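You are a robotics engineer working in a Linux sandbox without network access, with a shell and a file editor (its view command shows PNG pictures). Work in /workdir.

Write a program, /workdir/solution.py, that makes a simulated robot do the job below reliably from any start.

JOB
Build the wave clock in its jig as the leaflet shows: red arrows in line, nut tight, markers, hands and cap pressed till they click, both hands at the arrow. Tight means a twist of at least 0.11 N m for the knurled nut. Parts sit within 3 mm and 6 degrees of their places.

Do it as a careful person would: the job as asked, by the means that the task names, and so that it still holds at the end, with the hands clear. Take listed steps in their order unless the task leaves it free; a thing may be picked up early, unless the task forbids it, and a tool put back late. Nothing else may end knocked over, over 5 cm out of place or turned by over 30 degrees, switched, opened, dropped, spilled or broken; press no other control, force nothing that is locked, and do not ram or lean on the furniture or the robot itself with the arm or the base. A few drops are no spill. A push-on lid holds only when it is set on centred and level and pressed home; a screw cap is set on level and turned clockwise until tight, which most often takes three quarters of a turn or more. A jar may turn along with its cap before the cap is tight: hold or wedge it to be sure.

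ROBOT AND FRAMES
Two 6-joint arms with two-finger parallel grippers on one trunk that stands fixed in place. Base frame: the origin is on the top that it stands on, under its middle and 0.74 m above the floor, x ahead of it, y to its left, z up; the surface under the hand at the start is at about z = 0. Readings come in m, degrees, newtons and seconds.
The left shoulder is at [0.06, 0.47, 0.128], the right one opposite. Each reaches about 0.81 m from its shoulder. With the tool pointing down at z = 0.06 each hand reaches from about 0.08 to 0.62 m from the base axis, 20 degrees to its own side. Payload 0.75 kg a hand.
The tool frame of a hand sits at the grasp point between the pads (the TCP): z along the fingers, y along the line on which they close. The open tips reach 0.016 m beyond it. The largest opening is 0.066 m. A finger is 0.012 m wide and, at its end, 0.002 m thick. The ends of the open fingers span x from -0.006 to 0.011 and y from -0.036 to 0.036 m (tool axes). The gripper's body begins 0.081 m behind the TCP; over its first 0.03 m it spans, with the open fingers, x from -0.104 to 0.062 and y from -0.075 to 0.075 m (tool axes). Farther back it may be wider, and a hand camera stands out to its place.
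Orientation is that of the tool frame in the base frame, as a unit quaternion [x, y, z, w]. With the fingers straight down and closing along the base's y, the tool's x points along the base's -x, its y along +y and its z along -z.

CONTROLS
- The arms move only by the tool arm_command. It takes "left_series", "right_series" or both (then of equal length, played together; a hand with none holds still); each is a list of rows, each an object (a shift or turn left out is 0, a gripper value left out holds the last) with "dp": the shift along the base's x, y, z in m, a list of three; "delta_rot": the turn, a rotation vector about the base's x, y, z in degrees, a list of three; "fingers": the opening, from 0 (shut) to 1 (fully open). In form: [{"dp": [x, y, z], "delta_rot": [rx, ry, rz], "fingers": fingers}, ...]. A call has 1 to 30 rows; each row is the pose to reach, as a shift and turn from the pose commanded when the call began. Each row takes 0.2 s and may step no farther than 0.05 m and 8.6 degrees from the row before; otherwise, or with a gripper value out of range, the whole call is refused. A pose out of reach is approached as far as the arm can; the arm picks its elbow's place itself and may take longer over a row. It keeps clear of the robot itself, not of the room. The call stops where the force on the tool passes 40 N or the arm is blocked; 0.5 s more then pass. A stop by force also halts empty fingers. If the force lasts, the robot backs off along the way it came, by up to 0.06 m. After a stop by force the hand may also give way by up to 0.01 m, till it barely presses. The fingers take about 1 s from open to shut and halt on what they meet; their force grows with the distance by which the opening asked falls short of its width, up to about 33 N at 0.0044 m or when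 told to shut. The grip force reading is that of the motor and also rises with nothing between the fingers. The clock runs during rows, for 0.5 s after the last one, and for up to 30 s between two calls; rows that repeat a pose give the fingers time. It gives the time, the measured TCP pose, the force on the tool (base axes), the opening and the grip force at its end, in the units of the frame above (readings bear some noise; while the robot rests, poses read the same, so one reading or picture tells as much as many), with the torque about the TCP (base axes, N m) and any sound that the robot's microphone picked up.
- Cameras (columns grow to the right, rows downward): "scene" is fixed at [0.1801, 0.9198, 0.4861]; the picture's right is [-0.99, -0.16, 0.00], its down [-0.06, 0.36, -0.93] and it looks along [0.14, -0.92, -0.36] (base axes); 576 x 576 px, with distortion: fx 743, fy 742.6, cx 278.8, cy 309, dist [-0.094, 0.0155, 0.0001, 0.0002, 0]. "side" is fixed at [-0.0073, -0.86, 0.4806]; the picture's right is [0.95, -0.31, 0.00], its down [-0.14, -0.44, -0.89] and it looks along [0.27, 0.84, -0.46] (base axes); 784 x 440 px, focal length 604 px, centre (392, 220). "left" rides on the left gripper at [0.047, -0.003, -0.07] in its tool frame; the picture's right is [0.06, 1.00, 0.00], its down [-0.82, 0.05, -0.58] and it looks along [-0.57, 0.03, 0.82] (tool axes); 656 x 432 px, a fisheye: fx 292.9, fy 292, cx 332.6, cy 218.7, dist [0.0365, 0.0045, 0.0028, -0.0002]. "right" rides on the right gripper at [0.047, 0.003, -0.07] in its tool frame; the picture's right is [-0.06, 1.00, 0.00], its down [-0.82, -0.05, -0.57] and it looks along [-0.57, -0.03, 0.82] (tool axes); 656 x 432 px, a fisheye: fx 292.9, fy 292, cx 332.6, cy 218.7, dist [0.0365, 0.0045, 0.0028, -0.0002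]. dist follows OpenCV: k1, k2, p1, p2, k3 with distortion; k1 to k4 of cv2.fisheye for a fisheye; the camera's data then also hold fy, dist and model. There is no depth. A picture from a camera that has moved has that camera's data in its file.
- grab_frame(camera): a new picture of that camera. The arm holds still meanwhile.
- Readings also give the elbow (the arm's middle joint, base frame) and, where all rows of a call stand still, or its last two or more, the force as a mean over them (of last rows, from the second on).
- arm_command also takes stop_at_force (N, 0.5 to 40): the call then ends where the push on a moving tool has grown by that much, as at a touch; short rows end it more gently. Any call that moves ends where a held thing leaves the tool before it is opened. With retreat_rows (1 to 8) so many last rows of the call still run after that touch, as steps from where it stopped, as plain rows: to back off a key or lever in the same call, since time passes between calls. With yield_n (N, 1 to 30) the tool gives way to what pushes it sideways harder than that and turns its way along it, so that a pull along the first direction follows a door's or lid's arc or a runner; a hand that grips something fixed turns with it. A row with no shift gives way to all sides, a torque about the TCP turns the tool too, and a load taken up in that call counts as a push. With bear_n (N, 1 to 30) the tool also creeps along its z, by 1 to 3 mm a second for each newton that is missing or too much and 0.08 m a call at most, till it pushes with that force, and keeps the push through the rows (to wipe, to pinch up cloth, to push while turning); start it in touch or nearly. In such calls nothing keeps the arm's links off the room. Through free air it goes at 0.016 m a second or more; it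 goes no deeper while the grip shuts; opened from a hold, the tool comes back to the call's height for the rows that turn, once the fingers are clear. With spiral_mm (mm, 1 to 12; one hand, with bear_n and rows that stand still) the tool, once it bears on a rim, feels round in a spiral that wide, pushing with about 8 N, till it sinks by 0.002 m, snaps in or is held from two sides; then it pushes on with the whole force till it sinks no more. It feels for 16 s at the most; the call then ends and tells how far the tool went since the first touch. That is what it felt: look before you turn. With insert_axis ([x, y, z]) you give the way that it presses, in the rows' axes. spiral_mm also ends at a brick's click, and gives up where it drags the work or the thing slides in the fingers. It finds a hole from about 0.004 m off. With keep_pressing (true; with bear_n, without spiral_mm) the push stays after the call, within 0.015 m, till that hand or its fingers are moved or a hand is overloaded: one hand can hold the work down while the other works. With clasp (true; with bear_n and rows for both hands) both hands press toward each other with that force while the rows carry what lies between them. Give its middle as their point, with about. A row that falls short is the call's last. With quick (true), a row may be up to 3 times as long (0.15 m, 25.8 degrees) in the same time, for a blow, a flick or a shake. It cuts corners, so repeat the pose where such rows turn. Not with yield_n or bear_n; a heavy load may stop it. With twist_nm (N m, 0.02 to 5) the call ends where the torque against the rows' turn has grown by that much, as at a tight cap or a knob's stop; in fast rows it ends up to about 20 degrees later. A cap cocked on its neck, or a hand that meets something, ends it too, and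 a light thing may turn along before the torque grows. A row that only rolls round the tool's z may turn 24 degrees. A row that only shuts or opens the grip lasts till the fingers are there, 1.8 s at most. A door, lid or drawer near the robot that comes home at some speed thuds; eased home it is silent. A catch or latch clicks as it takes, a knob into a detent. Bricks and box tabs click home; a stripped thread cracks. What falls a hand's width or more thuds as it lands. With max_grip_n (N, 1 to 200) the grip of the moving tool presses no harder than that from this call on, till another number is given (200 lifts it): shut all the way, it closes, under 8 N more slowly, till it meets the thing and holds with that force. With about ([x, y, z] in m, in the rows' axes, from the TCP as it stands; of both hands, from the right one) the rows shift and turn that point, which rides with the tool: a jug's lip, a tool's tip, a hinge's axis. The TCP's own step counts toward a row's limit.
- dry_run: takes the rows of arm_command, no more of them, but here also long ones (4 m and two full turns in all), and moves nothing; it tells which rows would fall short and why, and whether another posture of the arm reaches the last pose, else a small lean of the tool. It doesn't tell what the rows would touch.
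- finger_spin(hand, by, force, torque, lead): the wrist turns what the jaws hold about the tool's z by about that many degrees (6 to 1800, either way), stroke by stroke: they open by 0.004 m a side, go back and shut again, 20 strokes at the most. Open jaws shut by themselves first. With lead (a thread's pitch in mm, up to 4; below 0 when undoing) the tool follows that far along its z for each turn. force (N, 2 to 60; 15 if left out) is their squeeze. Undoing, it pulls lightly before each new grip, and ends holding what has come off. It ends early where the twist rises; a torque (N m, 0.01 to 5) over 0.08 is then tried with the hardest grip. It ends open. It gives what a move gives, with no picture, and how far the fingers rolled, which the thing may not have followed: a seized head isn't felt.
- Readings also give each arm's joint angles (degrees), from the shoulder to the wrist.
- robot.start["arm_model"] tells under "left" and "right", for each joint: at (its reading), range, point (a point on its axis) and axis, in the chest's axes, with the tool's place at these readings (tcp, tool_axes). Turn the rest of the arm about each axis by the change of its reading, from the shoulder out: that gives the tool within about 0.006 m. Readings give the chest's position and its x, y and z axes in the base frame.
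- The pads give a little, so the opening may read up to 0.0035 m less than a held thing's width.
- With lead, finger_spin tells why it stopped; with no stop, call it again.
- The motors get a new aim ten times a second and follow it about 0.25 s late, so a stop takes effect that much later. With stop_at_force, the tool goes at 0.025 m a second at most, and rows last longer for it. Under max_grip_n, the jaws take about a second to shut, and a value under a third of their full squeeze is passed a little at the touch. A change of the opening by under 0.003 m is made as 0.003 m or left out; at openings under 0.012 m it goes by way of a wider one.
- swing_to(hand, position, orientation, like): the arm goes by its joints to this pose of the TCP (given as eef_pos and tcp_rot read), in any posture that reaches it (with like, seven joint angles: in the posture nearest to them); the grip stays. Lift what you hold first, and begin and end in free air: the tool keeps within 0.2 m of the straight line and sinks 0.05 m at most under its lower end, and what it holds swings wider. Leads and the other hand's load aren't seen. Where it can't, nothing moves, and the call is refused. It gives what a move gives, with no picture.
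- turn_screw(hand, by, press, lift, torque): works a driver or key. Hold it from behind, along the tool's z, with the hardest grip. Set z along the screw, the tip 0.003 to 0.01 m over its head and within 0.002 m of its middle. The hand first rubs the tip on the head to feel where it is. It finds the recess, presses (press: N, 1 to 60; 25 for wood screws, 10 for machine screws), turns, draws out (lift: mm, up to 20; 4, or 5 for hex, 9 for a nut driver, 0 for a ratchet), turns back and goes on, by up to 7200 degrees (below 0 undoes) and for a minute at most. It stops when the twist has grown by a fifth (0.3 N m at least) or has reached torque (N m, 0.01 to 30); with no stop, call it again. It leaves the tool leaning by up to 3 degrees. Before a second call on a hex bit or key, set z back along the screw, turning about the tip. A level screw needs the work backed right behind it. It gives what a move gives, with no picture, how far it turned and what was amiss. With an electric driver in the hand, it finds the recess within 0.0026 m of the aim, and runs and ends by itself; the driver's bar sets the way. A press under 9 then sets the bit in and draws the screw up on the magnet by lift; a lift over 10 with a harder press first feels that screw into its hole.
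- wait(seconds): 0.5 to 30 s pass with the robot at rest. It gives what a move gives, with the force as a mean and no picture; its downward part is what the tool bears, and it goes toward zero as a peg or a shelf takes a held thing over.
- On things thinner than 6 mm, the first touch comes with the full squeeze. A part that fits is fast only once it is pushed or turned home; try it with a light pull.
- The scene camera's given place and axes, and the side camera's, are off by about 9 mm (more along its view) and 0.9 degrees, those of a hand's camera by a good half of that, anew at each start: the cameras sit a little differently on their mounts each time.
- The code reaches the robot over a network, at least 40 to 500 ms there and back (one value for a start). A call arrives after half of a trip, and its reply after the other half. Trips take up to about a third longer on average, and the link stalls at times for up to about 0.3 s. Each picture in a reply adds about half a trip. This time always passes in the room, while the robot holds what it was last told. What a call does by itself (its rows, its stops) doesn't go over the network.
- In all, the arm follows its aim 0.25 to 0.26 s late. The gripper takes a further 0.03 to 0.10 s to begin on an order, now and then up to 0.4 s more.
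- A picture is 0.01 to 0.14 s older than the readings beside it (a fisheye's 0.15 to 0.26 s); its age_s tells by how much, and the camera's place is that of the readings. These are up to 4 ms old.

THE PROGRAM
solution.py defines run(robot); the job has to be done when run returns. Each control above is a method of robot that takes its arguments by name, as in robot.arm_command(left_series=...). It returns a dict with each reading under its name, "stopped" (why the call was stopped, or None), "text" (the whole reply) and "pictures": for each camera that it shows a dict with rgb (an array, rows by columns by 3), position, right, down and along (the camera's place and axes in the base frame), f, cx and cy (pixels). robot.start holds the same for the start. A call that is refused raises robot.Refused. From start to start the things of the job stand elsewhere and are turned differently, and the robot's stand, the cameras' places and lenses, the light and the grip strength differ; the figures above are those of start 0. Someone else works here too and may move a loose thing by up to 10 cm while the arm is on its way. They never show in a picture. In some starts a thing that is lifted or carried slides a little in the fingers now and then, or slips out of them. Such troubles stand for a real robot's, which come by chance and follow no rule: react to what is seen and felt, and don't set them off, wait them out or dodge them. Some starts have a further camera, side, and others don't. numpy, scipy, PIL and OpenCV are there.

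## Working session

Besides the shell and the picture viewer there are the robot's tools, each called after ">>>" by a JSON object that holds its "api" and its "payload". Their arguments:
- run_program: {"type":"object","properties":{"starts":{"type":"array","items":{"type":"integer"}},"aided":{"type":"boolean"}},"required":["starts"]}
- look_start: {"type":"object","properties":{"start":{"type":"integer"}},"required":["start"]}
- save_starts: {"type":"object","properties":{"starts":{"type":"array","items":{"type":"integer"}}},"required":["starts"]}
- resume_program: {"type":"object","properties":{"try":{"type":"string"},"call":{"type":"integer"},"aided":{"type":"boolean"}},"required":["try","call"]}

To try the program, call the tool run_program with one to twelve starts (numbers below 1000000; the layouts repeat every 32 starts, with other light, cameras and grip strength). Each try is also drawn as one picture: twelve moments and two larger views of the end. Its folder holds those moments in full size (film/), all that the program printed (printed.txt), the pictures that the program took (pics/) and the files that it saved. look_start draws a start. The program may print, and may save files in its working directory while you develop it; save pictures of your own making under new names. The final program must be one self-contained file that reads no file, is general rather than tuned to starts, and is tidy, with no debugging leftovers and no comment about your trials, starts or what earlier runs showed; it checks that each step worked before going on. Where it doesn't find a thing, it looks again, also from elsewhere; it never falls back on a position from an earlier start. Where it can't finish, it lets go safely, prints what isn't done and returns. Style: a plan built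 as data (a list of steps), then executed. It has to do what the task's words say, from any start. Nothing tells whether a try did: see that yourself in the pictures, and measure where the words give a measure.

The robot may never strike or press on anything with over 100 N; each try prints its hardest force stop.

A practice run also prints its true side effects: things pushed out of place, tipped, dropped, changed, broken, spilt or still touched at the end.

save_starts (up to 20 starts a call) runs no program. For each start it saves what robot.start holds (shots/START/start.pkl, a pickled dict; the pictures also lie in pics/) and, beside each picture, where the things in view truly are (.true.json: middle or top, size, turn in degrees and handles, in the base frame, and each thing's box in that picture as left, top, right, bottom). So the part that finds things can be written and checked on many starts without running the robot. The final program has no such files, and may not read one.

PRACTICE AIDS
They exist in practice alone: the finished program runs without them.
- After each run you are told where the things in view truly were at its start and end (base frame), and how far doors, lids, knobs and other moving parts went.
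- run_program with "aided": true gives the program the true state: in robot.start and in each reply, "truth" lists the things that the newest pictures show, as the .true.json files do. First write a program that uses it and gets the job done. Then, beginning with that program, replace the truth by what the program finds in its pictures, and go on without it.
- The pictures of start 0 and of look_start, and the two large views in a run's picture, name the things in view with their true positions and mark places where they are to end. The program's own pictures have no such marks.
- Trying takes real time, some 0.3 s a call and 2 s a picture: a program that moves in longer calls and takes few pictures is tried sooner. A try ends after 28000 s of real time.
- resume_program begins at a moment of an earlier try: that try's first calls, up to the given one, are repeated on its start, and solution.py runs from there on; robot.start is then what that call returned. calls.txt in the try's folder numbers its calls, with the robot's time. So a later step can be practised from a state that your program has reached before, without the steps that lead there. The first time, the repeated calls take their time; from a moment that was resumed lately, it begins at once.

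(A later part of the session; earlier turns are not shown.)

```bash
cd /workdir; cat src/a_geometry.py src/b_camera.py
```

```text
"""Builds the wave clock in its jig.

The hand cameras first calibrate both arms on the jig, the trays and the dial. The leaflet's steps
are then drawn up as a list and carried out one by one, each checked by sight before the next.
Lengths are in metres and angles in degrees unless a name or a comment says otherwise.
"""
import itertools
import re
from contextlib import suppress
from dataclasses import dataclass
from functools import partial

import cv2
import numpy as np
from scipy import ndimage
from scipy.spatial.transform import Rotation

# ---------------------------------------------------------------- geometry

MM = 0.001
X, Y, Z = np.eye(3)
DOWN = np.diag([-1.0, 1.0, -1.0])


def turn(vector):
    """Rotation matrix of a rotation vector."""
    return cv2.Rodrigues(np.radians(np.asarray(vector, float)))[0]


def turn_of(matrix):
    """Rotation vector of a rotation matrix."""
    return Rotation.from_matrix(matrix).as_rotvec(degrees=True)


def norm(v):
    return np.linalg.norm(v, axis=-1)


def unit(v):
    v = np.asarray(v, float)
    return v / (norm(v)[..., None] + 1e-12)


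def wrap(angle, period=360.0):
    return (angle + period / 2) % period - period / 2


def bearing(v):
    return float(np.degrees(np.arctan2(v[1], v[0])))


def heading(angle):
    a = np.radians(angle)
    return np.stack([np.cos(a), np.sin(a), np.zeros_like(a)], -1)


def angle_between(a, b):
    return float(np.degrees(np.arccos(np.clip(unit(a) @ unit(b), -1, 1))))


def attitude(yaw, pitch=0.0, roll=0.0):
    """Tool axes: fingers down, swung forward by pitch towards the bearing yaw, rolled about themselves."""
    return turn(Z * yaw) @ turn(-Y * pitch) @ DOWN @ turn(Z * roll)


class Pose:
    """A rigid placement: origin p and axes R."""

    def __init__(self, p=(0, 0, 0), R=np.eye(3)):
        self.p, self.R = np.array(p, float), np.array(R, float)

    def __matmul__(self, other):
        return Pose(self.p + self.R @ other.p, self.R @ other.R)

    def __call__(self, points):
        return np.asarray(points, float) @ self.R.T + self.p

    def inverse(self):
        return Pose(-self.R.T @ self.p, self.R.T)

    def shifted(self, by):
        return Pose(self.p + by, self.R)

    def turned(self, vector, about=None):
        about, R = self.p if about is None else about, turn(vector)
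        return Pose(about + R @ (self.p - about), R @ self.R)

    def towards(self, other, part):
        return Pose(self.p + (other.p - self.p) * part, turn(turn_of(other.R @ self.R.T) * part) @ self.R)

    @property
    def yaw(self):
        return bearing(self.R[:, 0])

    @property
    def tilt(self):
        return angle_between(self.R[:, 2], Z)


def level(p, yaw=0.0):
    return Pose(p, turn(Z * yaw))


# ---------------------------------------------------------------- the arms' linkage

SIDES = ('left', 'right')
SENSE = {'left': -1.0, 'right': 1.0}
SHOULDER = {'left': np.array([0.06, 0.47, 0.128]), 'right': np.array([0.06, -0.47, 0.128])}
LINKS = np.array([[0, 0, 0], [0.06, 0, 0.3], [0, 0, 0.3], [0, 0, 0], [0, 0, 0], [0, 0, 0.2]])


def forward(side, q, base=None):
    """The tool's pose at joint angles q, with a point on each joint's axis and that axis."""
    base = base or Pose(SHOULDER[side])
    p, R, points, axes = base.p, base.R, [], []
    for axis, angle, link in zip((Z * SENSE[side], Y, Y, Z * SENSE[side], Y, Z * SENSE[side]), q, LINKS):
        points.append(p)
        axes.append(R @ axis)
        R = R @ turn(axis * angle)
        p = p + R @ link
    return Pose(p, R), np.array(points), np.array(axes)


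def inverse(side, tool, base=None, wrist_down=True):
    """Joint angles for a tool pose (elbow up, wrist bent down or up), or None beyond the arm's length."""
    tool = (base or Pose(SHOULDER[side])).inverse() @ tool
    wrist = tool.p - LINKS[5, 2] * tool.R[:, 2]
    upper, fore, crook = norm(LINKS[1]), norm(LINKS[2]), np.arctan2(LINKS[1, 0], LINKS[1, 2])
    cosine = (wrist @ wrist - upper ** 2 - fore ** 2) / (2 * upper * fore)
    if abs(cosine) >= 1:
        return None
    bend = np.arccos(cosine)
    lean = np.arctan2(norm(wrist[:2]), wrist[2]) - np.arctan2(fore * np.sin(bend), upper + fore * cosine)
    q = np.degrees([np.arctan2(wrist[1], wrist[0]), lean - crook, bend + crook])
    M = (turn(Z * q[0]) @ turn(Y * (q[1] + q[2]))).T @ tool.R
    hand = np.degrees([np.arctan2(M[1, 2], M[0, 2]), np.arccos(np.clip(M[2, 2], -1, 1)), np.arctan2(M[2, 1], -M[2, 0])])
    if not wrist_down:
        hand = wrap(hand * [1, -1, 1] + [180, 0, 180])
    return np.r_[q, hand] * [SENSE[side], 1, 1, SENSE[side], 1, SENSE[side]]


def slides(directions):
    """Twists (motion of the origin, turn in radians) per millimetre along these directions."""
    return np.c_[directions * MM, np.zeros_like(directions)]


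def hinges(points, axes):
    """Twists per degree about these axes."""
    return np.radians(np.c_[np.cross(points, axes), axes])


# ---------------------------------------------------------------- pictures

LINEAR = ((np.arange(256) / 255.0) ** 2.2).astype(np.float32)


def camera_mount(side):
    """Where a hand camera is meant to sit in its tool's frame."""
    s = -SENSE[side]
    axes = np.array([[0.0603 * s, 0.9982, 0], [-0.8164, 0.0494 * s, -0.5755], [-0.5744, 0.0346 * s, 0.8179]])
    return Pose([0.0474, -0.0029 * s, -0.0703], Rotation.from_matrix(axes.T).as_matrix())


MOUNT = {side: camera_mount(side) for side in SIDES}


class Camera:
    """A fisheye camera at a pose."""

    def __init__(self, pose, focal, centre, dist):
        self.pose, self.p, self.focal, self.centre, self.dist = pose, pose.p, focal, centre, dist

    def at(self, pose):
        return Camera(pose, self.focal, self.centre, self.dist)

    def stretch(self, theta):
        t, k = theta * theta, self.dist
        return 1 + t * (k[0] + t * (k[1] + t * (k[2] + t * k[3])))

    def project(self, points):
        v = (points - self.p) @ self.pose.R
        r = np.hypot(v[..., 0], v[..., 1]) + 1e-12
        theta = np.minimum(np.arctan2(r, v[..., 2]), 1.7)
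        return v[..., :2] * (theta * self.stretch(theta) / r)[..., None] * self.focal + self.centre

    def rays(self, pixels):
        v = (np.asarray(pixels, float) - self.centre) / self.focal
        theta = bent = norm(v) + 1e-12
        for _ in range(6):
            theta = bent / self.stretch(theta)
        return np.concatenate([v * (np.sin(theta) / bent)[..., None], np.cos(theta)[..., None]], -1) @ self.pose.R.T

    def on_level(self, pixels, z):
        rays = self.rays(pixels)
        return self.p + rays * ((z - self.p[2]) / np.minimum(rays[..., 2:], -1e-3))

    def slope(self, points, normals):
        """How many pixels the points' images move along the normals, per metre along x, y and z."""
        moved = self.project(points[:, None] + 1e-5 * np.eye(3)) - self.project(points)[:, None]
        return (moved * normals[:, None]).sum(-1) / 1e-5


def sample(image, pixels):
    """Bilinear values of an image at an array of pixel positions; 0 outside it."""
    shape = pixels.shape[:-1]
    count = int(np.prod(shape))
    grid = np.zeros((count // 512 + 1, 512, 2), np.float32)
    grid.reshape(-1, 2)[:count] = pixels.reshape(-1, 2)
    values = cv2.remap(image, grid, None, cv2.INTER_LINEAR)
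    return values.reshape(-1, *image.shape[2:])[:count].reshape(shape + image.shape[2:])


@dataclass
class Outline:
    """Points on a thing's edges, each with the edge's direction and a direction out of the thing."""
    points: np.ndarray
    along: np.ndarray
    out: np.ndarray

    def __add__(self, other):
        return Outline(*(np.vstack(pair) for pair in zip(vars(self).values(), vars(other).values())))

    def __getitem__(self, keep):
        return Outline(self.points[keep], self.along[keep], self.out[keep])

    def placed(self, pose):
        return Outline(pose(self.points), self.along @ pose.R.T, self.out @ pose.R.T)

    def flipped(self):
        return Outline(self.points, self.along, -self.out)

    def facing(self, eye):
        """The cosine between each point's way out and its way to the eye."""
        return (unit(eye - self.points) * self.out).sum(1)

    def seen_by(self, camera):
        """The points' pixels and the outward normals in the picture."""
        pixels = camera.project(self.points)
        tangent = unit(camera.project(self.points + 1e-5 * self.along) - pixels)
        normal = tangent[:, ::-1] * [1, -1]
        outward = ((camera.project(self.points + 1e-5 * self.out) - pixels) * normal).sum(1)
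        return pixels, normal * np.where(outward < 0, -1, 1)[:, None]


def joined(outlines):
    return sum(outlines, Outline(*np.zeros((3, 0, 3))))


def circle(centre, radius, count):
    out = heading(np.arange(count) * 360.0 / count)
    return Outline(np.asarray(centre, float) + radius * out, np.cross(Z, out), out)


def line(a, b, out, count, margin=0.06):
    a, b = np.asarray(a, float), np.asarray(b, float)
    points = a + np.outer(np.linspace(margin, 1 - margin, count), b - a)
    return Outline(points, np.tile(unit(b - a), (count, 1)), np.tile(unit(out), (count, 1)))


def polygon(corners, z, spacing, closed=True):
    """The edges between corners that run anticlockwise on the level z."""
    corners = [np.array([x, y, z]) for x, y in corners]
    pairs = zip(corners, corners[1:] + corners[:1] * closed)
    return joined(line(a, b, np.cross(b - a, Z), max(2, int(norm(b - a) / spacing))) for a, b in pairs)


def rectangle(length, width):
    return [(length / 2, -width / 2), (length / 2, width / 2), (-length / 2, width / 2), (-length / 2, -width / 2)]


def strongest_rise(image, pixels, normals, reach):
    """Offset along each normal, within reach pixels, where the image rises (a colour image: changes) most; and by how much."""
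    steps = np.arange(-np.ceil(reach) - 4, np.ceil(reach) + 4.1, 0.5)
    grid = pixels[:, None] + normals[:, None] * steps[:, None]
    aside = (normals[:, ::-1] * [1, -1])[:, None]
    profile = sum(sample(image, grid + aside * k) for k in (-1, 0, 1)) / 3
    rise = ndimage.gaussian_filter1d(profile, 1.6, axis=1, order=1) * 2
    rise = norm(rise) if image.ndim == 3 else rise
    best = np.where(np.abs(steps) <= reach, rise * (1 - 0.4 * (steps / reach) ** 2), -np.inf).argmax(1)
    rows = np.arange(len(best))
    best += np.argmax([rise[rows, best + k] for k in (-1, 0, 1)], axis=0) - 1
    a, b, c = (rise[rows, best + k] for k in (-1, 0, 1))
    offset = steps[best] + 0.25 * np.clip((a - c) / np.minimum(a - 2 * b + c, -1e-9), -1, 1)
    return offset, np.where((b >= a) & (b >= c), b, 0)


# Edges of a finger, in millimetres from its pad's plane (tool axes): across the tip, up the far side, up the back.
FINGER_EDGES = np.array([[[8.6, 0, 15.6], [-1.4, -0.1, 15.6]], [[-1.35, -0.15, 15.6], [-10.8, 2.5, -10.4]], [[8.5, 1.95, 15.6], [13.8, 13.15, -10.4]]])
FINGER_HULL = np.array([[8.6, 0, 15.6], [-1.4, -0.1, 15.6], [8.5, 1.95, 15.6], [-1.4, 1.95, 15.6], [-10.8, 2.5, -10.4], [13.8, 13.2, -10.4],
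                        [-28, 7, -58], [36, 7, -58], [24, 25, -38], [36, 30, -58], [-28, 30, -58]])


def finger_points(points, width, sign):
    return (points * MM + Y * width / 2) * [1, sign, 1]


def finger_outline(width):
    """The fingers' visible edges in the tool's frame."""
    parts = []
    for sign in (1, -1):
        for (a, b), out, count, margin in zip(finger_points(FINGER_EDGES, width, sign), (Z, -Y * sign, Y * sign), (6, 14, 12), (0.22, 0.1, 0.12)):
            parts.append(line(a, b, out, count, margin))
    return joined(parts)


class Picture:
    """A hand camera's picture with the joint angles it was taken at, and its colours sorted."""

    def __init__(self, side, data, q, width, cal):
        self.side, self.q, self.width, self.rgb, self.cal = side, q, width, data['rgb'], cal
        self.lens = Camera(MOUNT[side], np.array([data['f'], data['fy']]), np.array([data['cx'], data['cy']]) - 0.5, data['dist'])
        self.sightings, self.equations, self.layers = {}, None, {}

    def layer(self, name):
        if name not in self.layers:
            self.layers[name] = getattr(self, 'make_' + name)()
        return self.layers[name]

    def make_colour(self):
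        """Linear colours, scaled so that the green bench has the same colour in every light."""
        colour = LINEAR[self.rgb]
        coarse = cv2.resize(colour, None, fx=0.25, fy=0.25, interpolation=cv2.INTER_AREA).reshape(-1, 3)
        bench = coarse[(coarse[:, 0] < 0.7 * coarse[:, 1]) & (coarse[:, 2] < 0.85 * coarse[:, 1]) & (coarse[:, 1] > 0.03)]
        if len(bench) < 200:
            return colour
        cast = np.median(bench / bench[:, 1:2], axis=0)
        gain = (np.array([0.43, 1, 0.55]) / cast) ** 0.6 * 0.2 / np.percentile(bench[:, 1], 65)
        return colour * gain.astype(np.float32)

    def make_smooth(self):
        return cv2.GaussianBlur(self.layer('colour'), (0, 0), 1.0)

    def make_light(self):
        return self.layer('colour').mean(2)

    def make_shade(self):
        return np.sqrt(self.layer('light'))

    def make_tint(self):
        """Colours in which a change of hue counts for more than a change of brightness."""
        root = np.sqrt(self.layer('colour') + 0.002)
        return root - 0.7 * root.mean(2, keepdims=True)

    def make_warmth(self):
        return self.layer('colour')[..., 0] - 0.8 * self.layer('colour')[..., 1]

    def make_hue(self):
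        """Logarithms of red over green and of blue over green."""
        logs = np.log(self.layer('smooth') + 0.003)
        return np.dstack([logs[..., 0] - logs[..., 1], logs[..., 2] - logs[..., 1]])

    def make_bench(self):
        red, blue = self.layer('hue').transpose(2, 0, 1)
        return ((red < -0.3) & (blue < -0.15)).astype(np.float32)

    def make_wood(self):
        red, blue = self.layer('hue').transpose(2, 0, 1)
        return ((red > 0.05) & (blue < -0.5) & (red < 1.3)).astype(np.float32)

    def make_black(self):
        red, blue = self.layer('hue').transpose(2, 0, 1)
        return ((self.layer('smooth').mean(2) < 0.05) & (red > -0.3) & (red < 0.45) & (blue > -0.55) & (blue < 0.5)).astype(np.float32)

    def make_gold(self):
        red, blue = self.layer('hue').transpose(2, 0, 1)
        gleam = (red > -0.25) & (blue < -0.4) & (red + 0.25 * blue < -0.17)
        return np.maximum((blue < -1.95) & (red < 1.1), 0.7 * gleam).astype(np.float32)

    def make_steel(self):
        red, blue = self.layer('hue').transpose(2, 0, 1)
        return ((self.layer('smooth').mean(2) > 0.04) & (red > -0.25) & (red < 0.3) & (blue > -0.5) & (blue < 0.3)).astype(np.float32)

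    def make_red(self):
        red, blue = self.layer('hue').transpose(2, 0, 1)
        return ((red > 1.2) & (red - blue > 1.2) & (blue > -0.9)).astype(np.float32)

    def make_clear(self):
        """1 where neither the fingers nor the lens's rim hide the view."""
        clear = np.zeros(self.rgb.shape[:2], np.uint8)
        cv2.circle(clear, tuple(self.lens.centre.astype(int).tolist()), 322, 1, -1)
        clear[:3], clear[-3:], clear[:, :3], clear[:, -3:] = 0, 0, 0, 0
        for sign in (1, -1):
            corners = finger_points(FINGER_HULL, self.width, sign)
            chords = corners[:, None, None] + (corners - corners[:, None])[:, :, None] * np.linspace(0, 1, 12)[:, None]
            cv2.polylines(clear, self.lens.at(self.cal.mount(self.side)).project(chords).reshape(-1, 12, 2).round().astype(np.int32), False, 0, 5)
        count, labels, stats, _ = cv2.connectedComponentsWithStats(clear, connectivity=4)
        return (labels == 1 + stats[1:, cv2.CC_STAT_AREA].argmax()).astype(np.float32)

    def forget(self):
        self.layers = {}
```

```bash
cd /workdir; cat src/c_calibration.py src/d_landmarks.py src/e_arm.py
```

```text
# ---------------------------------------------------------------- calibration

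@dataclass
class Edges:
    """Points on a thing's edges (in its own frame), where a picture shows them, and how many were looked for."""
    points: np.ndarray
    pixels: np.ndarray
    normals: np.ndarray
    sought: int
    scatter: float


class Calibration:
    """One least-squares estimate of both arms' errors and of the landmarks' places. Its unknowns are in mm and degrees."""
    SHAKE = np.array([0.12, 0.12, 0.12, 0.04, 0.04, 0.04])

    def __init__(self):
        self.x, self.sigma, self.covariance = np.zeros(0), np.zeros(0), np.zeros((0, 0))
        self.blocks, self.homes, self.shapes, self.pictures = {}, {}, {}, []
        for side in SIDES:
            self.add_block(side + ' arm', [7, 7, 2, 0.5, 0.5, 1, 0.7, 0.7, 2.5, 2.5, 2.5])
            self.add_block(side + ' mount', [3.5, 3.5, 3.5, 0.4, 0.4, 0.4])
            self.add_block(side + ' lens', [0.15, 0.4, 0.4])

    def add_block(self, name, sigma):
        self.blocks[name] = np.arange(len(sigma)) + len(self.x)
        self.x, self.sigma = np.r_[self.x, np.zeros(len(sigma))], np.r_[self.sigma, sigma]
        self.covariance = np.pad(self.covariance, (0, len(sigma))) + np.diag(np.r_[0 * self.x[:-len(sigma)], np.square(sigma)])

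    def add_landmark(self, name, shape, home):
        """Enters a thing that stands level, at a known height, somewhere near its home pose."""
        self.homes[name], self.shapes[name] = home, shape
        self.add_block(name, [30, 30, 0.01, 0.002, 0.002, 8])

    def landmark(self, name):
        x = self.x[self.blocks[name]]
        return self.homes[name].turned(x[3:]).shifted(x[:3] * MM)

    def base(self, side):
        x = self.x[self.blocks[side + ' arm']]
        return Pose(SHOULDER[side] + x[:3] * MM, turn([x[3], x[4], 0]))

    def zeros(self, side):
        return self.x[self.blocks[side + ' arm']][5:]

    def mount(self, side):
        x = self.x[self.blocks[side + ' mount']]
        return MOUNT[side].turned(x[3:]).shifted(x[:3] * MM)

    def tool(self, side, q):
        """Where the tool truly is when the joints read q."""
        return forward(side, q + self.zeros(side), self.base(side))[0]

    def joints(self, side, tool, wrist_down=True):
        """What the joints read when the tool truly has this pose."""
        q = inverse(side, tool, self.base(side), wrist_down)
        return None if q is None else q - self.zeros(side)

    def camera(self, picture):
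        x, lens = self.x[self.blocks[picture.side + ' lens']], picture.lens
        pose = self.tool(picture.side, picture.q) @ self.mount(picture.side)
        return Camera(pose, lens.focal * (1 + x[0] / 100), lens.centre + x[1:], lens.dist)

    def place(self, picture, landmark):
        return self.tool(picture.side, picture.q) if landmark == 'fingers' else self.landmark(landmark)

    def shape(self, picture, landmark):
        return partial(finger_shape, picture.width) if landmark == 'fingers' else self.shapes[landmark]

    def linearise(self, picture, landmark, edges):
        """Residuals in pixels, their derivatives by all unknowns, and by a shake of the hand."""
        side, camera, place = picture.side, self.camera(picture), self.place(picture, landmark)
        tool, points, axes = forward(side, picture.q + self.zeros(side), self.base(side))
        world = place(edges.points)
        pixels, slope = camera.project(world), camera.slope(world, edges.normals)
        wrench = np.c_[slope, np.cross(world, slope)]
        J, shake = np.zeros((len(world), len(self.x))), np.zeros((len(world), 6))
        J[:, self.blocks[side + ' mount']] = -wrench @ np.vstack([slides(tool.R.T), hinges(camera.p, tool.R.T)]).T
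        J[:, self.blocks[side + ' lens']] = np.c_[((pixels - camera.centre) * edges.normals).sum(1) / 100, edges.normals]
        if landmark != 'fingers':
            J[:, self.blocks[side + ' arm']] = -wrench @ np.vstack([slides(np.eye(3)), hinges(points[0], np.eye(3)[:2]), hinges(points, axes)]).T
            J[:, self.blocks[landmark]] = wrench @ np.vstack([slides(np.eye(3)), hinges(place.p, np.eye(3))]).T
            shake = wrench @ np.vstack([slides(np.eye(3)), hinges(camera.p, np.eye(3))]).T * self.SHAKE
        return ((pixels - edges.pixels) * edges.normals).sum(1), J, shake

    def spread(self, picture, landmark):
        """The present uncertainty, in pixels, of where a picture shows a landmark's edges."""
        place, camera = self.place(picture, landmark), self.camera(picture)
        outline = joined(outline for outline, _ in shown_sets(self.shape(picture, landmark), place, picture, camera))
        if len(outline.points) < 8:
            return 0.0
        J = self.linearise(picture, landmark, Edges(outline.points, *outline.placed(place).seen_by(camera), 0, 1))[1]
        return float(np.sqrt(np.percentile(((J @ self.covariance) * J).sum(1), 90)))

    def set_up(self, picture):
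        """A picture's share of the normal equations, with outliers weighed down and the shake eliminated."""
        parts = [np.column_stack(self.linearise(picture, name, edges)) / edges.scatter for name, edges in picture.sightings.items() if len(edges.points)]
        if not parts:
            picture.equations = None
            return
        rows = np.vstack(parts)
        rows /= np.sqrt(1 + (rows[:, :1] / 1.5) ** 2)
        used = np.flatnonzero(np.abs(rows[:, 1:-6]).max(0))
        main, shake = np.c_[rows[:, 0], rows[:, 1 + used]], rows[:, -6:]
        mixed = shake.T @ main
        normal = main.T @ main - mixed.T @ np.linalg.solve(shake.T @ shake + np.eye(6), mixed)
        picture.equations = used, normal[1:, 1:], normal[1:, 1:] @ self.x[used] - normal[1:, 0]

    def solve(self, pictures, rounds=2):
        for _ in range(rounds):
            for picture in pictures:
                self.set_up(picture)
            A, b = np.diag(self.sigma ** -2.0), np.zeros(len(self.x))
            for used, share, pull in (p.equations for p in self.pictures if p.equations):
                A[np.ix_(used, used)] += share
                b[used] += pull
            self.covariance = np.linalg.inv(A)
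            self.x = self.covariance @ b

    def absorb(self, picture, landmarks, reach=None):
        """Finds the landmarks' edges in a picture, searching ever more narrowly, and takes them into the estimate."""
        if picture not in self.pictures:
            self.pictures.append(picture)
        reach = float(np.clip(reach or 3 * max(self.spread(picture, name) for name in landmarks), 4, 40))
        while True:
            for name in landmarks:
                picture.sightings[name] = shape_edges(self.shape(picture, name), self.place(picture, name), picture, self.camera(picture), max(reach, 2))
            self.solve([picture])
            if reach < 2:
                return
            reach *= 0.6



# ---------------------------------------------------------------- the jig, the trays and the dial

JIG_RADIUS, JIG_FLOOR, TAB_END, TAB_HALF = 0.1147, 0.006, 0.1497, 0.0247
POCKET_INNER, POCKET_OUTER, POCKET_FLOOR, POCKET_TOP = 0.0288, 0.035, 0.030, 0.036
POSTS, POST_TOP = 0.1 * heading(-15.0 + 60 * np.arange(6)), 0.049
BOARDS = {'rack': (0.1596, 0.1196, 0.012), 'tray': (0.2494, 0.0994, 0.008)}
RACK_HOLES = np.array([[x, y, 0.012] for x in (-0.06, -0.02, 0.02, 0.06) for y in (-0.04, 0, 0.04)])
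BARS = [([x, -0.025, 0], 0.008, 0.034) for x in (-0.09, -0.03, 0.03)] + [([x, 0.025, 0], 0.07, 0.008) for x in (-0.075, 0.05)]
BAR_TOP, LEAFLET_LENGTH = 0.016, 0.42
DIAL_RADIUS, DIAL_THICKNESS, HOLE_RING, STAND_HEIGHT = 0.110, 0.006, 0.09625, 0.040
HOURS = range(1, 13)


def dial_hole(hour):
    """An hour's hole in the dial's frame, whose origin is the middle of the face and whose x is the arrow."""
    return HOLE_RING * heading(-30.0 * hour)


def hole_radius(hour):
    return 0.00325 if hour % 3 else 0.00425


# A shape gives a thing's edges as seen from an eye (both in its own frame), each with the sort of step it shows.

def finger_shape(width, eye):
    return [(finger_outline(width), 'dark')]


def dial_shape(eye, hours=HOURS, centre=True, marked=()):
    """The dial's rim, the holes of these hours, the hole in its centre, and the small markers at the marked hours."""
    rim = circle([0, 0, 0], DIAL_RADIUS, 120)
    holes = [circle(dial_hole(hour), hole_radius(hour), 12) for hour in hours] + [circle([0, 0, 0], 0.00433, 12)] * centre
    for hour in marked:
        top, foot = (circle(dial_hole(hour) + Z * z, 0.0064, 16) for z in (0.0098, 0.0002))
        holes += [top[top.facing(eye) < 0], foot[foot.facing(eye) > 0]]
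    return [(rim[rim.facing(eye) < 0], 'rim'), (joined(holes), 'hole')]


def slab_shape(top, thickness, eye):
    side_seen = top.facing(eye) * thickness / norm(top.points - eye)
    return [(top[side_seen <= 0.001], 'board'), (top[side_seen > 0.001], 'crease')]


def board_shape(name, eye):
    length, breadth, thickness = BOARDS[name]
    return slab_shape(polygon(rectangle(length, breadth), thickness, 0.006), thickness, eye)


def jig_shape(eye, turned=True, pocket=True):
    """The jig's base; with turned also its tab, and with pocket the walls that take the movement."""
    top, walls = circle([0, 0, JIG_FLOOR], JIG_RADIUS, 120), []
    if turned:
        tab = [(JIG_RADIUS, -TAB_HALF), (TAB_END, -TAB_HALF), (TAB_END, TAB_HALF), (JIG_RADIUS, TAB_HALF)]
        top = top[top.points[:, 0] < JIG_RADIUS * 0.965] + polygon(tab, JIG_FLOOR, 0.006, False)
    if turned and pocket:
        outer, inner = (polygon([(w, 0.014), (w, w), (-w, w), (-w, -w), (w, -w), (w, -0.014)], POCKET_TOP, 0.006, False) for w in (POCKET_OUTER, POCKET_INNER))
        walls = outer + inner.flipped()
        walls = [(walls[walls.facing(eye) < 0], 'wall')]
    return slab_shape(top, JIG_FLOOR, eye) + walls


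def shown_sets(shape, place, picture, camera):
    for outline, sort in shape(place.inverse()(camera.p)):
        points = place(outline.points)
        shown = (sample(picture.layer('clear'), camera.project(points)) > 0.99) & (norm(points - camera.p) < 0.55)
        yield (outline if sort == 'dark' else outline[shown]), sort


def shape_edges(shape, place, picture, camera, reach):
    """Looks for a shape's edges within reach pixels of where they are expected."""
    light, bench, wood, clear = (picture.layer(name) for name in ('light', 'bench', 'wood', 'clear'))
    coarse, found, shown = reach > 5, [(np.zeros((0, 3)), np.zeros((0, 2)), np.zeros((0, 2)))], 0
    for outline, sort in shown_sets(shape, place, picture, camera):
        if len(outline.points) == 0 or (coarse and sort in ('hole', 'wall')):
            continue
        pixels, normals = outline.placed(place).seen_by(camera)
        if sort in ('board', 'crease'):
            image, least = (bench - wood, 0.1) if coarse else (-picture.layer('warmth'), 0.01)
        elif sort == 'rim':
            image, least = (bench + wood, 0.1) if coarse else (-light, 0.015)
        else:
            image, least = (picture.layer('shade'), 0.02) if coarse else (light, 0.008)
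        offset, rise = strongest_rise(image, pixels, normals, reach)
        pixels = pixels + normals * offset[:, None]
        inner, outer = pixels - 3.5 * normals, pixels + 3.5 * normals
        good = rise > least
        if sort == 'dark':
            good &= sample(light, inner) < 0.3 * sample(light, outer)
        else:
            good &= np.minimum(sample(clear, inner), sample(clear, outer)) > 0.99
        if sort == 'board' or (sort == 'crease' and coarse):
            good &= np.minimum(sample(wood, inner), sample(bench, outer)) > 0.5
        elif sort == 'crease':
            good &= np.minimum(sample(wood, inner), sample(wood, pixels + 3 * normals)) > 0.5
        elif sort == 'rim':
            good &= sample(wood, inner) < 0.5
        elif sort == 'hole':
            good &= sample(light, pixels - 2 * normals) < 0.6 * sample(light, outer)
        found.append((outline.points[good], pixels[good], normals[good]))
        shown += len(good)
    return Edges(*map(np.concatenate, zip(*found)), shown, max(0.4, reach / 5))


def top_view(cal, pictures, image_of, z, step=0.004):
    """The mean of a layer over pictures, laid out on the level z; with the places of its cells."""
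    cells = np.stack(np.meshgrid(np.arange(-0.1, 0.8, step), np.arange(-0.6, 0.6, step), [z], indexing='ij'), -1)[:, :, 0]
    total, count = np.zeros(cells.shape[:2], np.float32), np.zeros(cells.shape[:2], np.float32)
    for picture in pictures:
        camera = cal.camera(picture)
        pixels = camera.project(cells)
        clear = sample(picture.layer('clear'), pixels) * (unit(camera.p - cells)[..., 2] > 0.5)
        total += clear * sample(image_of(picture), pixels)
        count += clear
    return total / np.maximum(count, 1), cells


def spot_landmark(cal, pictures, name, allowed):
    """The rough pose at which a landmark best fits the pictures, among the cells that are allowed; and how well, from 0 to 1."""
    grid = np.stack(np.meshgrid(*[np.arange(-56, 57) * 0.004] * 2, [0], indexing='ij'), -1)[:, :, 0]
    if name in ('dial', 'leaflet'):
        view, cells = top_view(cal, pictures, lambda p: (1 - p.layer('wood')) * (p.layer('light') > 0.04) - 2 * p.layer('bench'), STAND_HEIGHT * (name == 'dial'))
    else:
        view, cells = top_view(cal, pictures, lambda p: p.layer('wood') - p.layer('bench'), 0.01)
    best = (-1, None)
    for yaw in {'dial': [0], 'jig': [0], 'leaflet': range(-24, 25, 3)}.get(name, range(-134, -45, 4)):
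        x, y, _ = level([0, 0, 0], yaw).inverse()(grid).transpose(2, 0, 1)
        if name in BOARDS:
            outside = np.maximum(np.abs(x) - BOARDS[name][0] / 2, np.abs(y) - BOARDS[name][1] / 2)
        elif name == 'leaflet':
            outside = np.where(x < 0.03, np.maximum(-x, np.abs(y) - LEAFLET_LENGTH / 2), 1)
        else:
            outside = np.hypot(x, y) - (DIAL_RADIUS if name == 'dial' else JIG_RADIUS)
        inner, ring = outside < 0, (outside > 0) & (outside < 0.016)
        score = cv2.filter2D(view, -1, (inner / inner.sum() - 0.7 * ring / ring.sum()).astype(np.float32), borderType=cv2.BORDER_CONSTANT) / 1.7
        at = np.unravel_index(np.where(allowed(cells), score, -9).argmax(), score.shape)
        if score[at] > best[0]:
            best = score[at], level(cells[at] * [1, 1, 0] + Z * (name == 'dial') * (STAND_HEIGHT + DIAL_THICKNESS), yaw)
    return best[1], best[0]


def spot_arrow(cal, pictures, centre, radius):
    """The bearing, from a centre, of the red arrow that lies about radius away on the centre's level."""
    angles, radii = np.arange(0, 360, 1.0), radius + np.linspace(-0.012, 0.012, 13)
    cells = centre + heading(angles)[:, None] * radii[:, None]
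    votes = np.zeros(len(angles))
    for picture in pictures:
        red, blue = sample(picture.layer('hue'), cal.camera(picture).project(cells)).transpose(2, 0, 1)
        votes += ((red > 1.5) & (red - blue > 1.5)).sum(1)
    votes = ndimage.gaussian_filter1d(votes, 3, mode='wrap')
    return wrap(angles[votes.argmax()]) if votes.max() > 1 else None


# ---------------------------------------------------------------- moving an arm

FULL_OPENING, TIP, PAD_MIDDLE = 0.066, 0.0156, 0.0033
# So many rows at rest let an arm come to a standstill before a picture.
STILL = 4
PINCH = np.array([PAD_MIDDLE, 0, TIP])
STIFFNESS = np.array([43, 265, 227, 78, 74, 10.4])
JOINT_RANGE = np.array([[-170, 170], [-95, 68], [20, 172], [-165, 165], [-100, 121], [-168, 168]])


class Setback(Exception):
    """A step did not work out; it may be tried again."""


def in_range(q):
    return q is not None and bool(np.all((q > JOINT_RANGE[:, 0]) & (q < JOINT_RANGE[:, 1]))) and abs(q[4]) > 10


def joint_lag(side, q):
    """How far the joints trail their command: by weight, and by friction in either direction."""
    tool, points, axes = forward(side, q)
    weights = ((1, 0.35 * points[1] + 0.65 * points[2], 7.8), (2, (points[2] + points[3]) / 2, 7.8), (5, tool([0, 0, -0.12]), 7.4))
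    load = sum((np.cross(at - points, -Z * weight) * axes).sum(1) * (np.arange(6) <= last) for last, at, weight in weights)
    return -load * [0, 0.146, 0.146, 0.8, 0.3, 0], np.array([0.1, 0.3, 0.19, 0.15, 0.22, 0.2]) + np.abs(load) * [0, 0.053, 0.05, 0.1, 0, 0]


def eased(count):
    """Fractions of a way that takes about count steps, slow at both ends."""
    speeds = np.ones(1) if count <= 1 else np.r_[0.45, np.ones(int(np.ceil(count - 1))), 0.5, 0.2]
    return np.cumsum(speeds) / speeds.sum()


class Arm:
    """One arm. Its poses are true ones: the calibration and the joints' lag are allowed for."""

    def __init__(self, robot, side, cal, clicks):
        self.robot, self.side, self.cal, self.clicks, self.load, self.other = robot, side, cal, clicks, None, None
        self.read(robot.start)
        self.command = forward(side, self.q)[0].shifted(Z * 0.0053).turned(Y * -0.87)
        self.doubt = 1.0

    def read(self, reply):
        self.reply = reply
        self.width, self.force = reply[self.side + '_grip_width'], np.array(reply[self.side + '_contact_force'])
        told = Pose(reply[self.side + '_eef_pos'], Rotation.from_quat(reply[self.side + '_tcp_rot']).as_matrix())
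        q = np.delete(np.array(reply[self.side + '_joint angles'], float), 2)
        tool, points, axes = forward(self.side, q)
        J = np.vstack([np.eye(6) / 0.04, np.radians(np.cross(axes, tool.p - points)).T / 0.00008, axes.T / 0.04])
        self.q = q + np.linalg.lstsq(J, np.r_[np.zeros(6), (told.p - tool.p) / 0.00008, turn_of(told.R @ tool.R.T) / 0.04], rcond=None)[0]

    @property
    def pose(self):
        return self.cal.tool(self.side, self.q)

    def joints(self, pose):
        return self.cal.joints(self.side, pose, self.q[4] > 0)

    def reaches(self, pose):
        return in_range(self.joints(pose))

    def way(self, start, goal, step=0.036):
        """Poses along the straight line; the wrist turns as its joints allow. None if some are out of reach."""
        first, last = self.joints(start), self.joints(goal)
        if first is None or not in_range(last):
            return None
        swing = np.abs(last - first)[3:].max()
        poses = [start.towards(goal, part) for part in eased(max(norm(goal.p - start.p) / step, norm(turn_of(goal.R @ start.R.T)) / 6.5))]
        if swing > 60 or not all(map(self.reaches, poses[2:])):
            parts = eased(max(norm(goal.p - start.p) / step, swing / 6.5))
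            poses = [Pose(start.p + part * (goal.p - start.p), self.cal.tool(self.side, first + part * (last - first)).R) for part in parts]
        return poses if all(map(self.reaches, poses[2:])) else None

    def within_limits(self, commands):
        """The commands, with more put in wherever a step would be too long for one row."""
        pieces = (int(max(norm(b.p - a.p) / 0.049, norm(turn_of(b.R @ a.R.T)) / 8.4)) + 1 for a, b in zip([self.command] + commands, commands))
        return [a.towards(b, (k + 1) / count) for a, b, count in zip([self.command] + commands, commands, pieces) for k in range(count)]

    def send(self, commands, opening=None, **options):
        rows = [{'dp': (c.p - self.command.p).tolist(), 'delta_rot': turn_of(c.R @ self.command.R.T).tolist()} for c in self.within_limits(commands)]
        if opening is not None:
            rows = [dict(row, fingers=float(np.clip(opening / FULL_OPENING, 0, 1))) for row in rows]
        try:
            reply = self.robot.arm_command(**{self.side + '_series': rows}, **options)
        except self.robot.Refused as refusal:
            raise Setback(f'a move of the {self.side} arm was refused: {refusal}') from refusal
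        self.command = commands[-1]
        self.note(reply, 'bear_n' in options)

    def note(self, reply, adrift=False):
        """Takes in a reply. After a call that steered itself, the commanded pose is guessed and then learnt anew."""
        self.read(reply)
        self.other.read(reply)
        self.listen(reply)
        self.cut_short = bool(reply['stopped']) or 'out of reach' in reply['text']
        if adrift or self.cut_short:
            self.command, self.doubt = forward(self.side, self.q + joint_lag(self.side, self.q)[0])[0], 1.0

    def listen(self, reply):
        """Notes each snap of a part going home as 1, and each pop of one coming out as -1."""
        self.clicks += [1 if sound == 'snap' else -1 for line in re.findall('heard:.*', reply['text']) for sound in re.findall('snap|pop', line)]

    def commands_for(self, poses):
        """The commands that take the tool through these poses, and the one that then holds it still."""
        commands, before, way = [], self.q, np.zeros(6)
        for pose in poses:
            q = self.joints(pose)
            if q is None:
                raise Setback(f'the {self.side} arm cannot reach {pose.p.round(3)}')
            moving = np.abs(q - before) > [0.025, 0.04, 0.04, 0.08, 0.08, 0.15]
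            way, before = np.where(moving, np.sign(q - before), way), np.where(moving, q, before)
            sag, friction = joint_lag(self.side, q)
            commands.append(forward(self.side, q + sag + way * friction)[0])
        return commands, forward(self.side, q + sag + 0.3 * way * friction)[0]

    def follow(self, poses, opening=None, rest=1, free=True, **options):
        """Moves through the poses. A move through free air also corrects the idea of the commanded pose."""
        commands, holding = self.commands_for(poses)
        commands = self.within_limits(commands + commands[-1:] * 2 + [holding] * rest)
        for k in range(0, len(commands), 30):
            self.send(commands[k:k + 30], opening, **options)
            if self.cut_short:
                return False
        if free:
            miss = forward(self.side, self.q)[0], forward(self.side, self.joints(poses[-1]))[0]
            self.command = self.command.shifted(self.doubt * (miss[0].p - miss[1].p)).turned(self.doubt * turn_of(miss[0].R @ miss[1].R.T))
            self.doubt = max(0.25, self.doubt * 0.6)
        return True

    def go(self, *goals, step=0.036, **options):
        ways = [self.way(a, b, step) for a, b in zip((self.pose,) + goals, goals)]
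        if None in ways:
            raise Setback(f'the {self.side} arm has no way to {goals[-1].p.round(3)}')
        if not self.follow(sum(ways, []), **options):
            raise Setback(f'the {self.side} arm was stopped: {self.reply["stopped"] or "out of reach"}')

    def settle(self, goal, within=0.0006, height=0.0012, tries=6):
        """Corrects until the tool is within a level distance, and a height, of the goal."""
        for _ in range(tries):
            miss = self.pose.p - goal.p
            if norm(miss[:2]) < within and abs(miss[2]) < height:
                return
            self.go(goal)

    def lower(self, goal, most):
        """Goes slowly down to the goal, and makes up for stopping short by aiming up to most below it."""
        self.go(goal, step=0.003, free=False)
        short = self.pose.p[2] - goal.p[2]
        if short > 0.001:
            self.go(goal.shifted(-Z * min(short, most)), step=0.003, free=False)

    def yielding(self, pose, force, at):
        """The pose to aim at so that the tool, kept at this pose by what it touches at the point at, exerts the force."""
        q = self.joints(pose)
        if q is None:
            raise Setback(f'the {self.side} arm cannot reach {pose.p.round(3)}')
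        tool, points, axes = forward(self.side, q)
        return self.cal.tool(self.side, q + np.degrees((np.cross(tool(at) - points, force) * axes).sum(1) / STIFFNESS))

    def push(self, goal, forces, at):
        """Leans down on what the tool touches with one force after the other, such that it does not slide off the goal."""
        aims = [self.joints(self.yielding(goal, -Z * force, at)) for force in forces]
        self.send([forward(self.side, q + joint_lag(self.side, q)[0])[0] for q in aims])

    @property
    def twist(self):
        """The torque against a clockwise turn of the downward hand."""
        return self.reply[self.side + '_ft_torque'][2]

    def fingers(self, opening, rows=3, **options):
        self.send([self.command] * rows, opening, **options)

    def look(self):
        reply = self.robot.grab_frame(camera=self.side)
        self.listen(reply)
        return Picture(self.side, reply['pictures'][self.side], self.q, self.width, self.cal)

    def view_of(self, target, distance, pitch=0.0, roll=0.0, yaw=0.0, off=18.0):
        """The tool pose from which the camera sees a target at a distance, off degrees from the fingers' direction."""
        R = attitude(bearing(target - SHOULDER[self.side]) + yaw, pitch, roll)
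        return Pose(target - distance * R @ turn(-Y * off) @ Z - R @ MOUNT[self.side].p, R)
```

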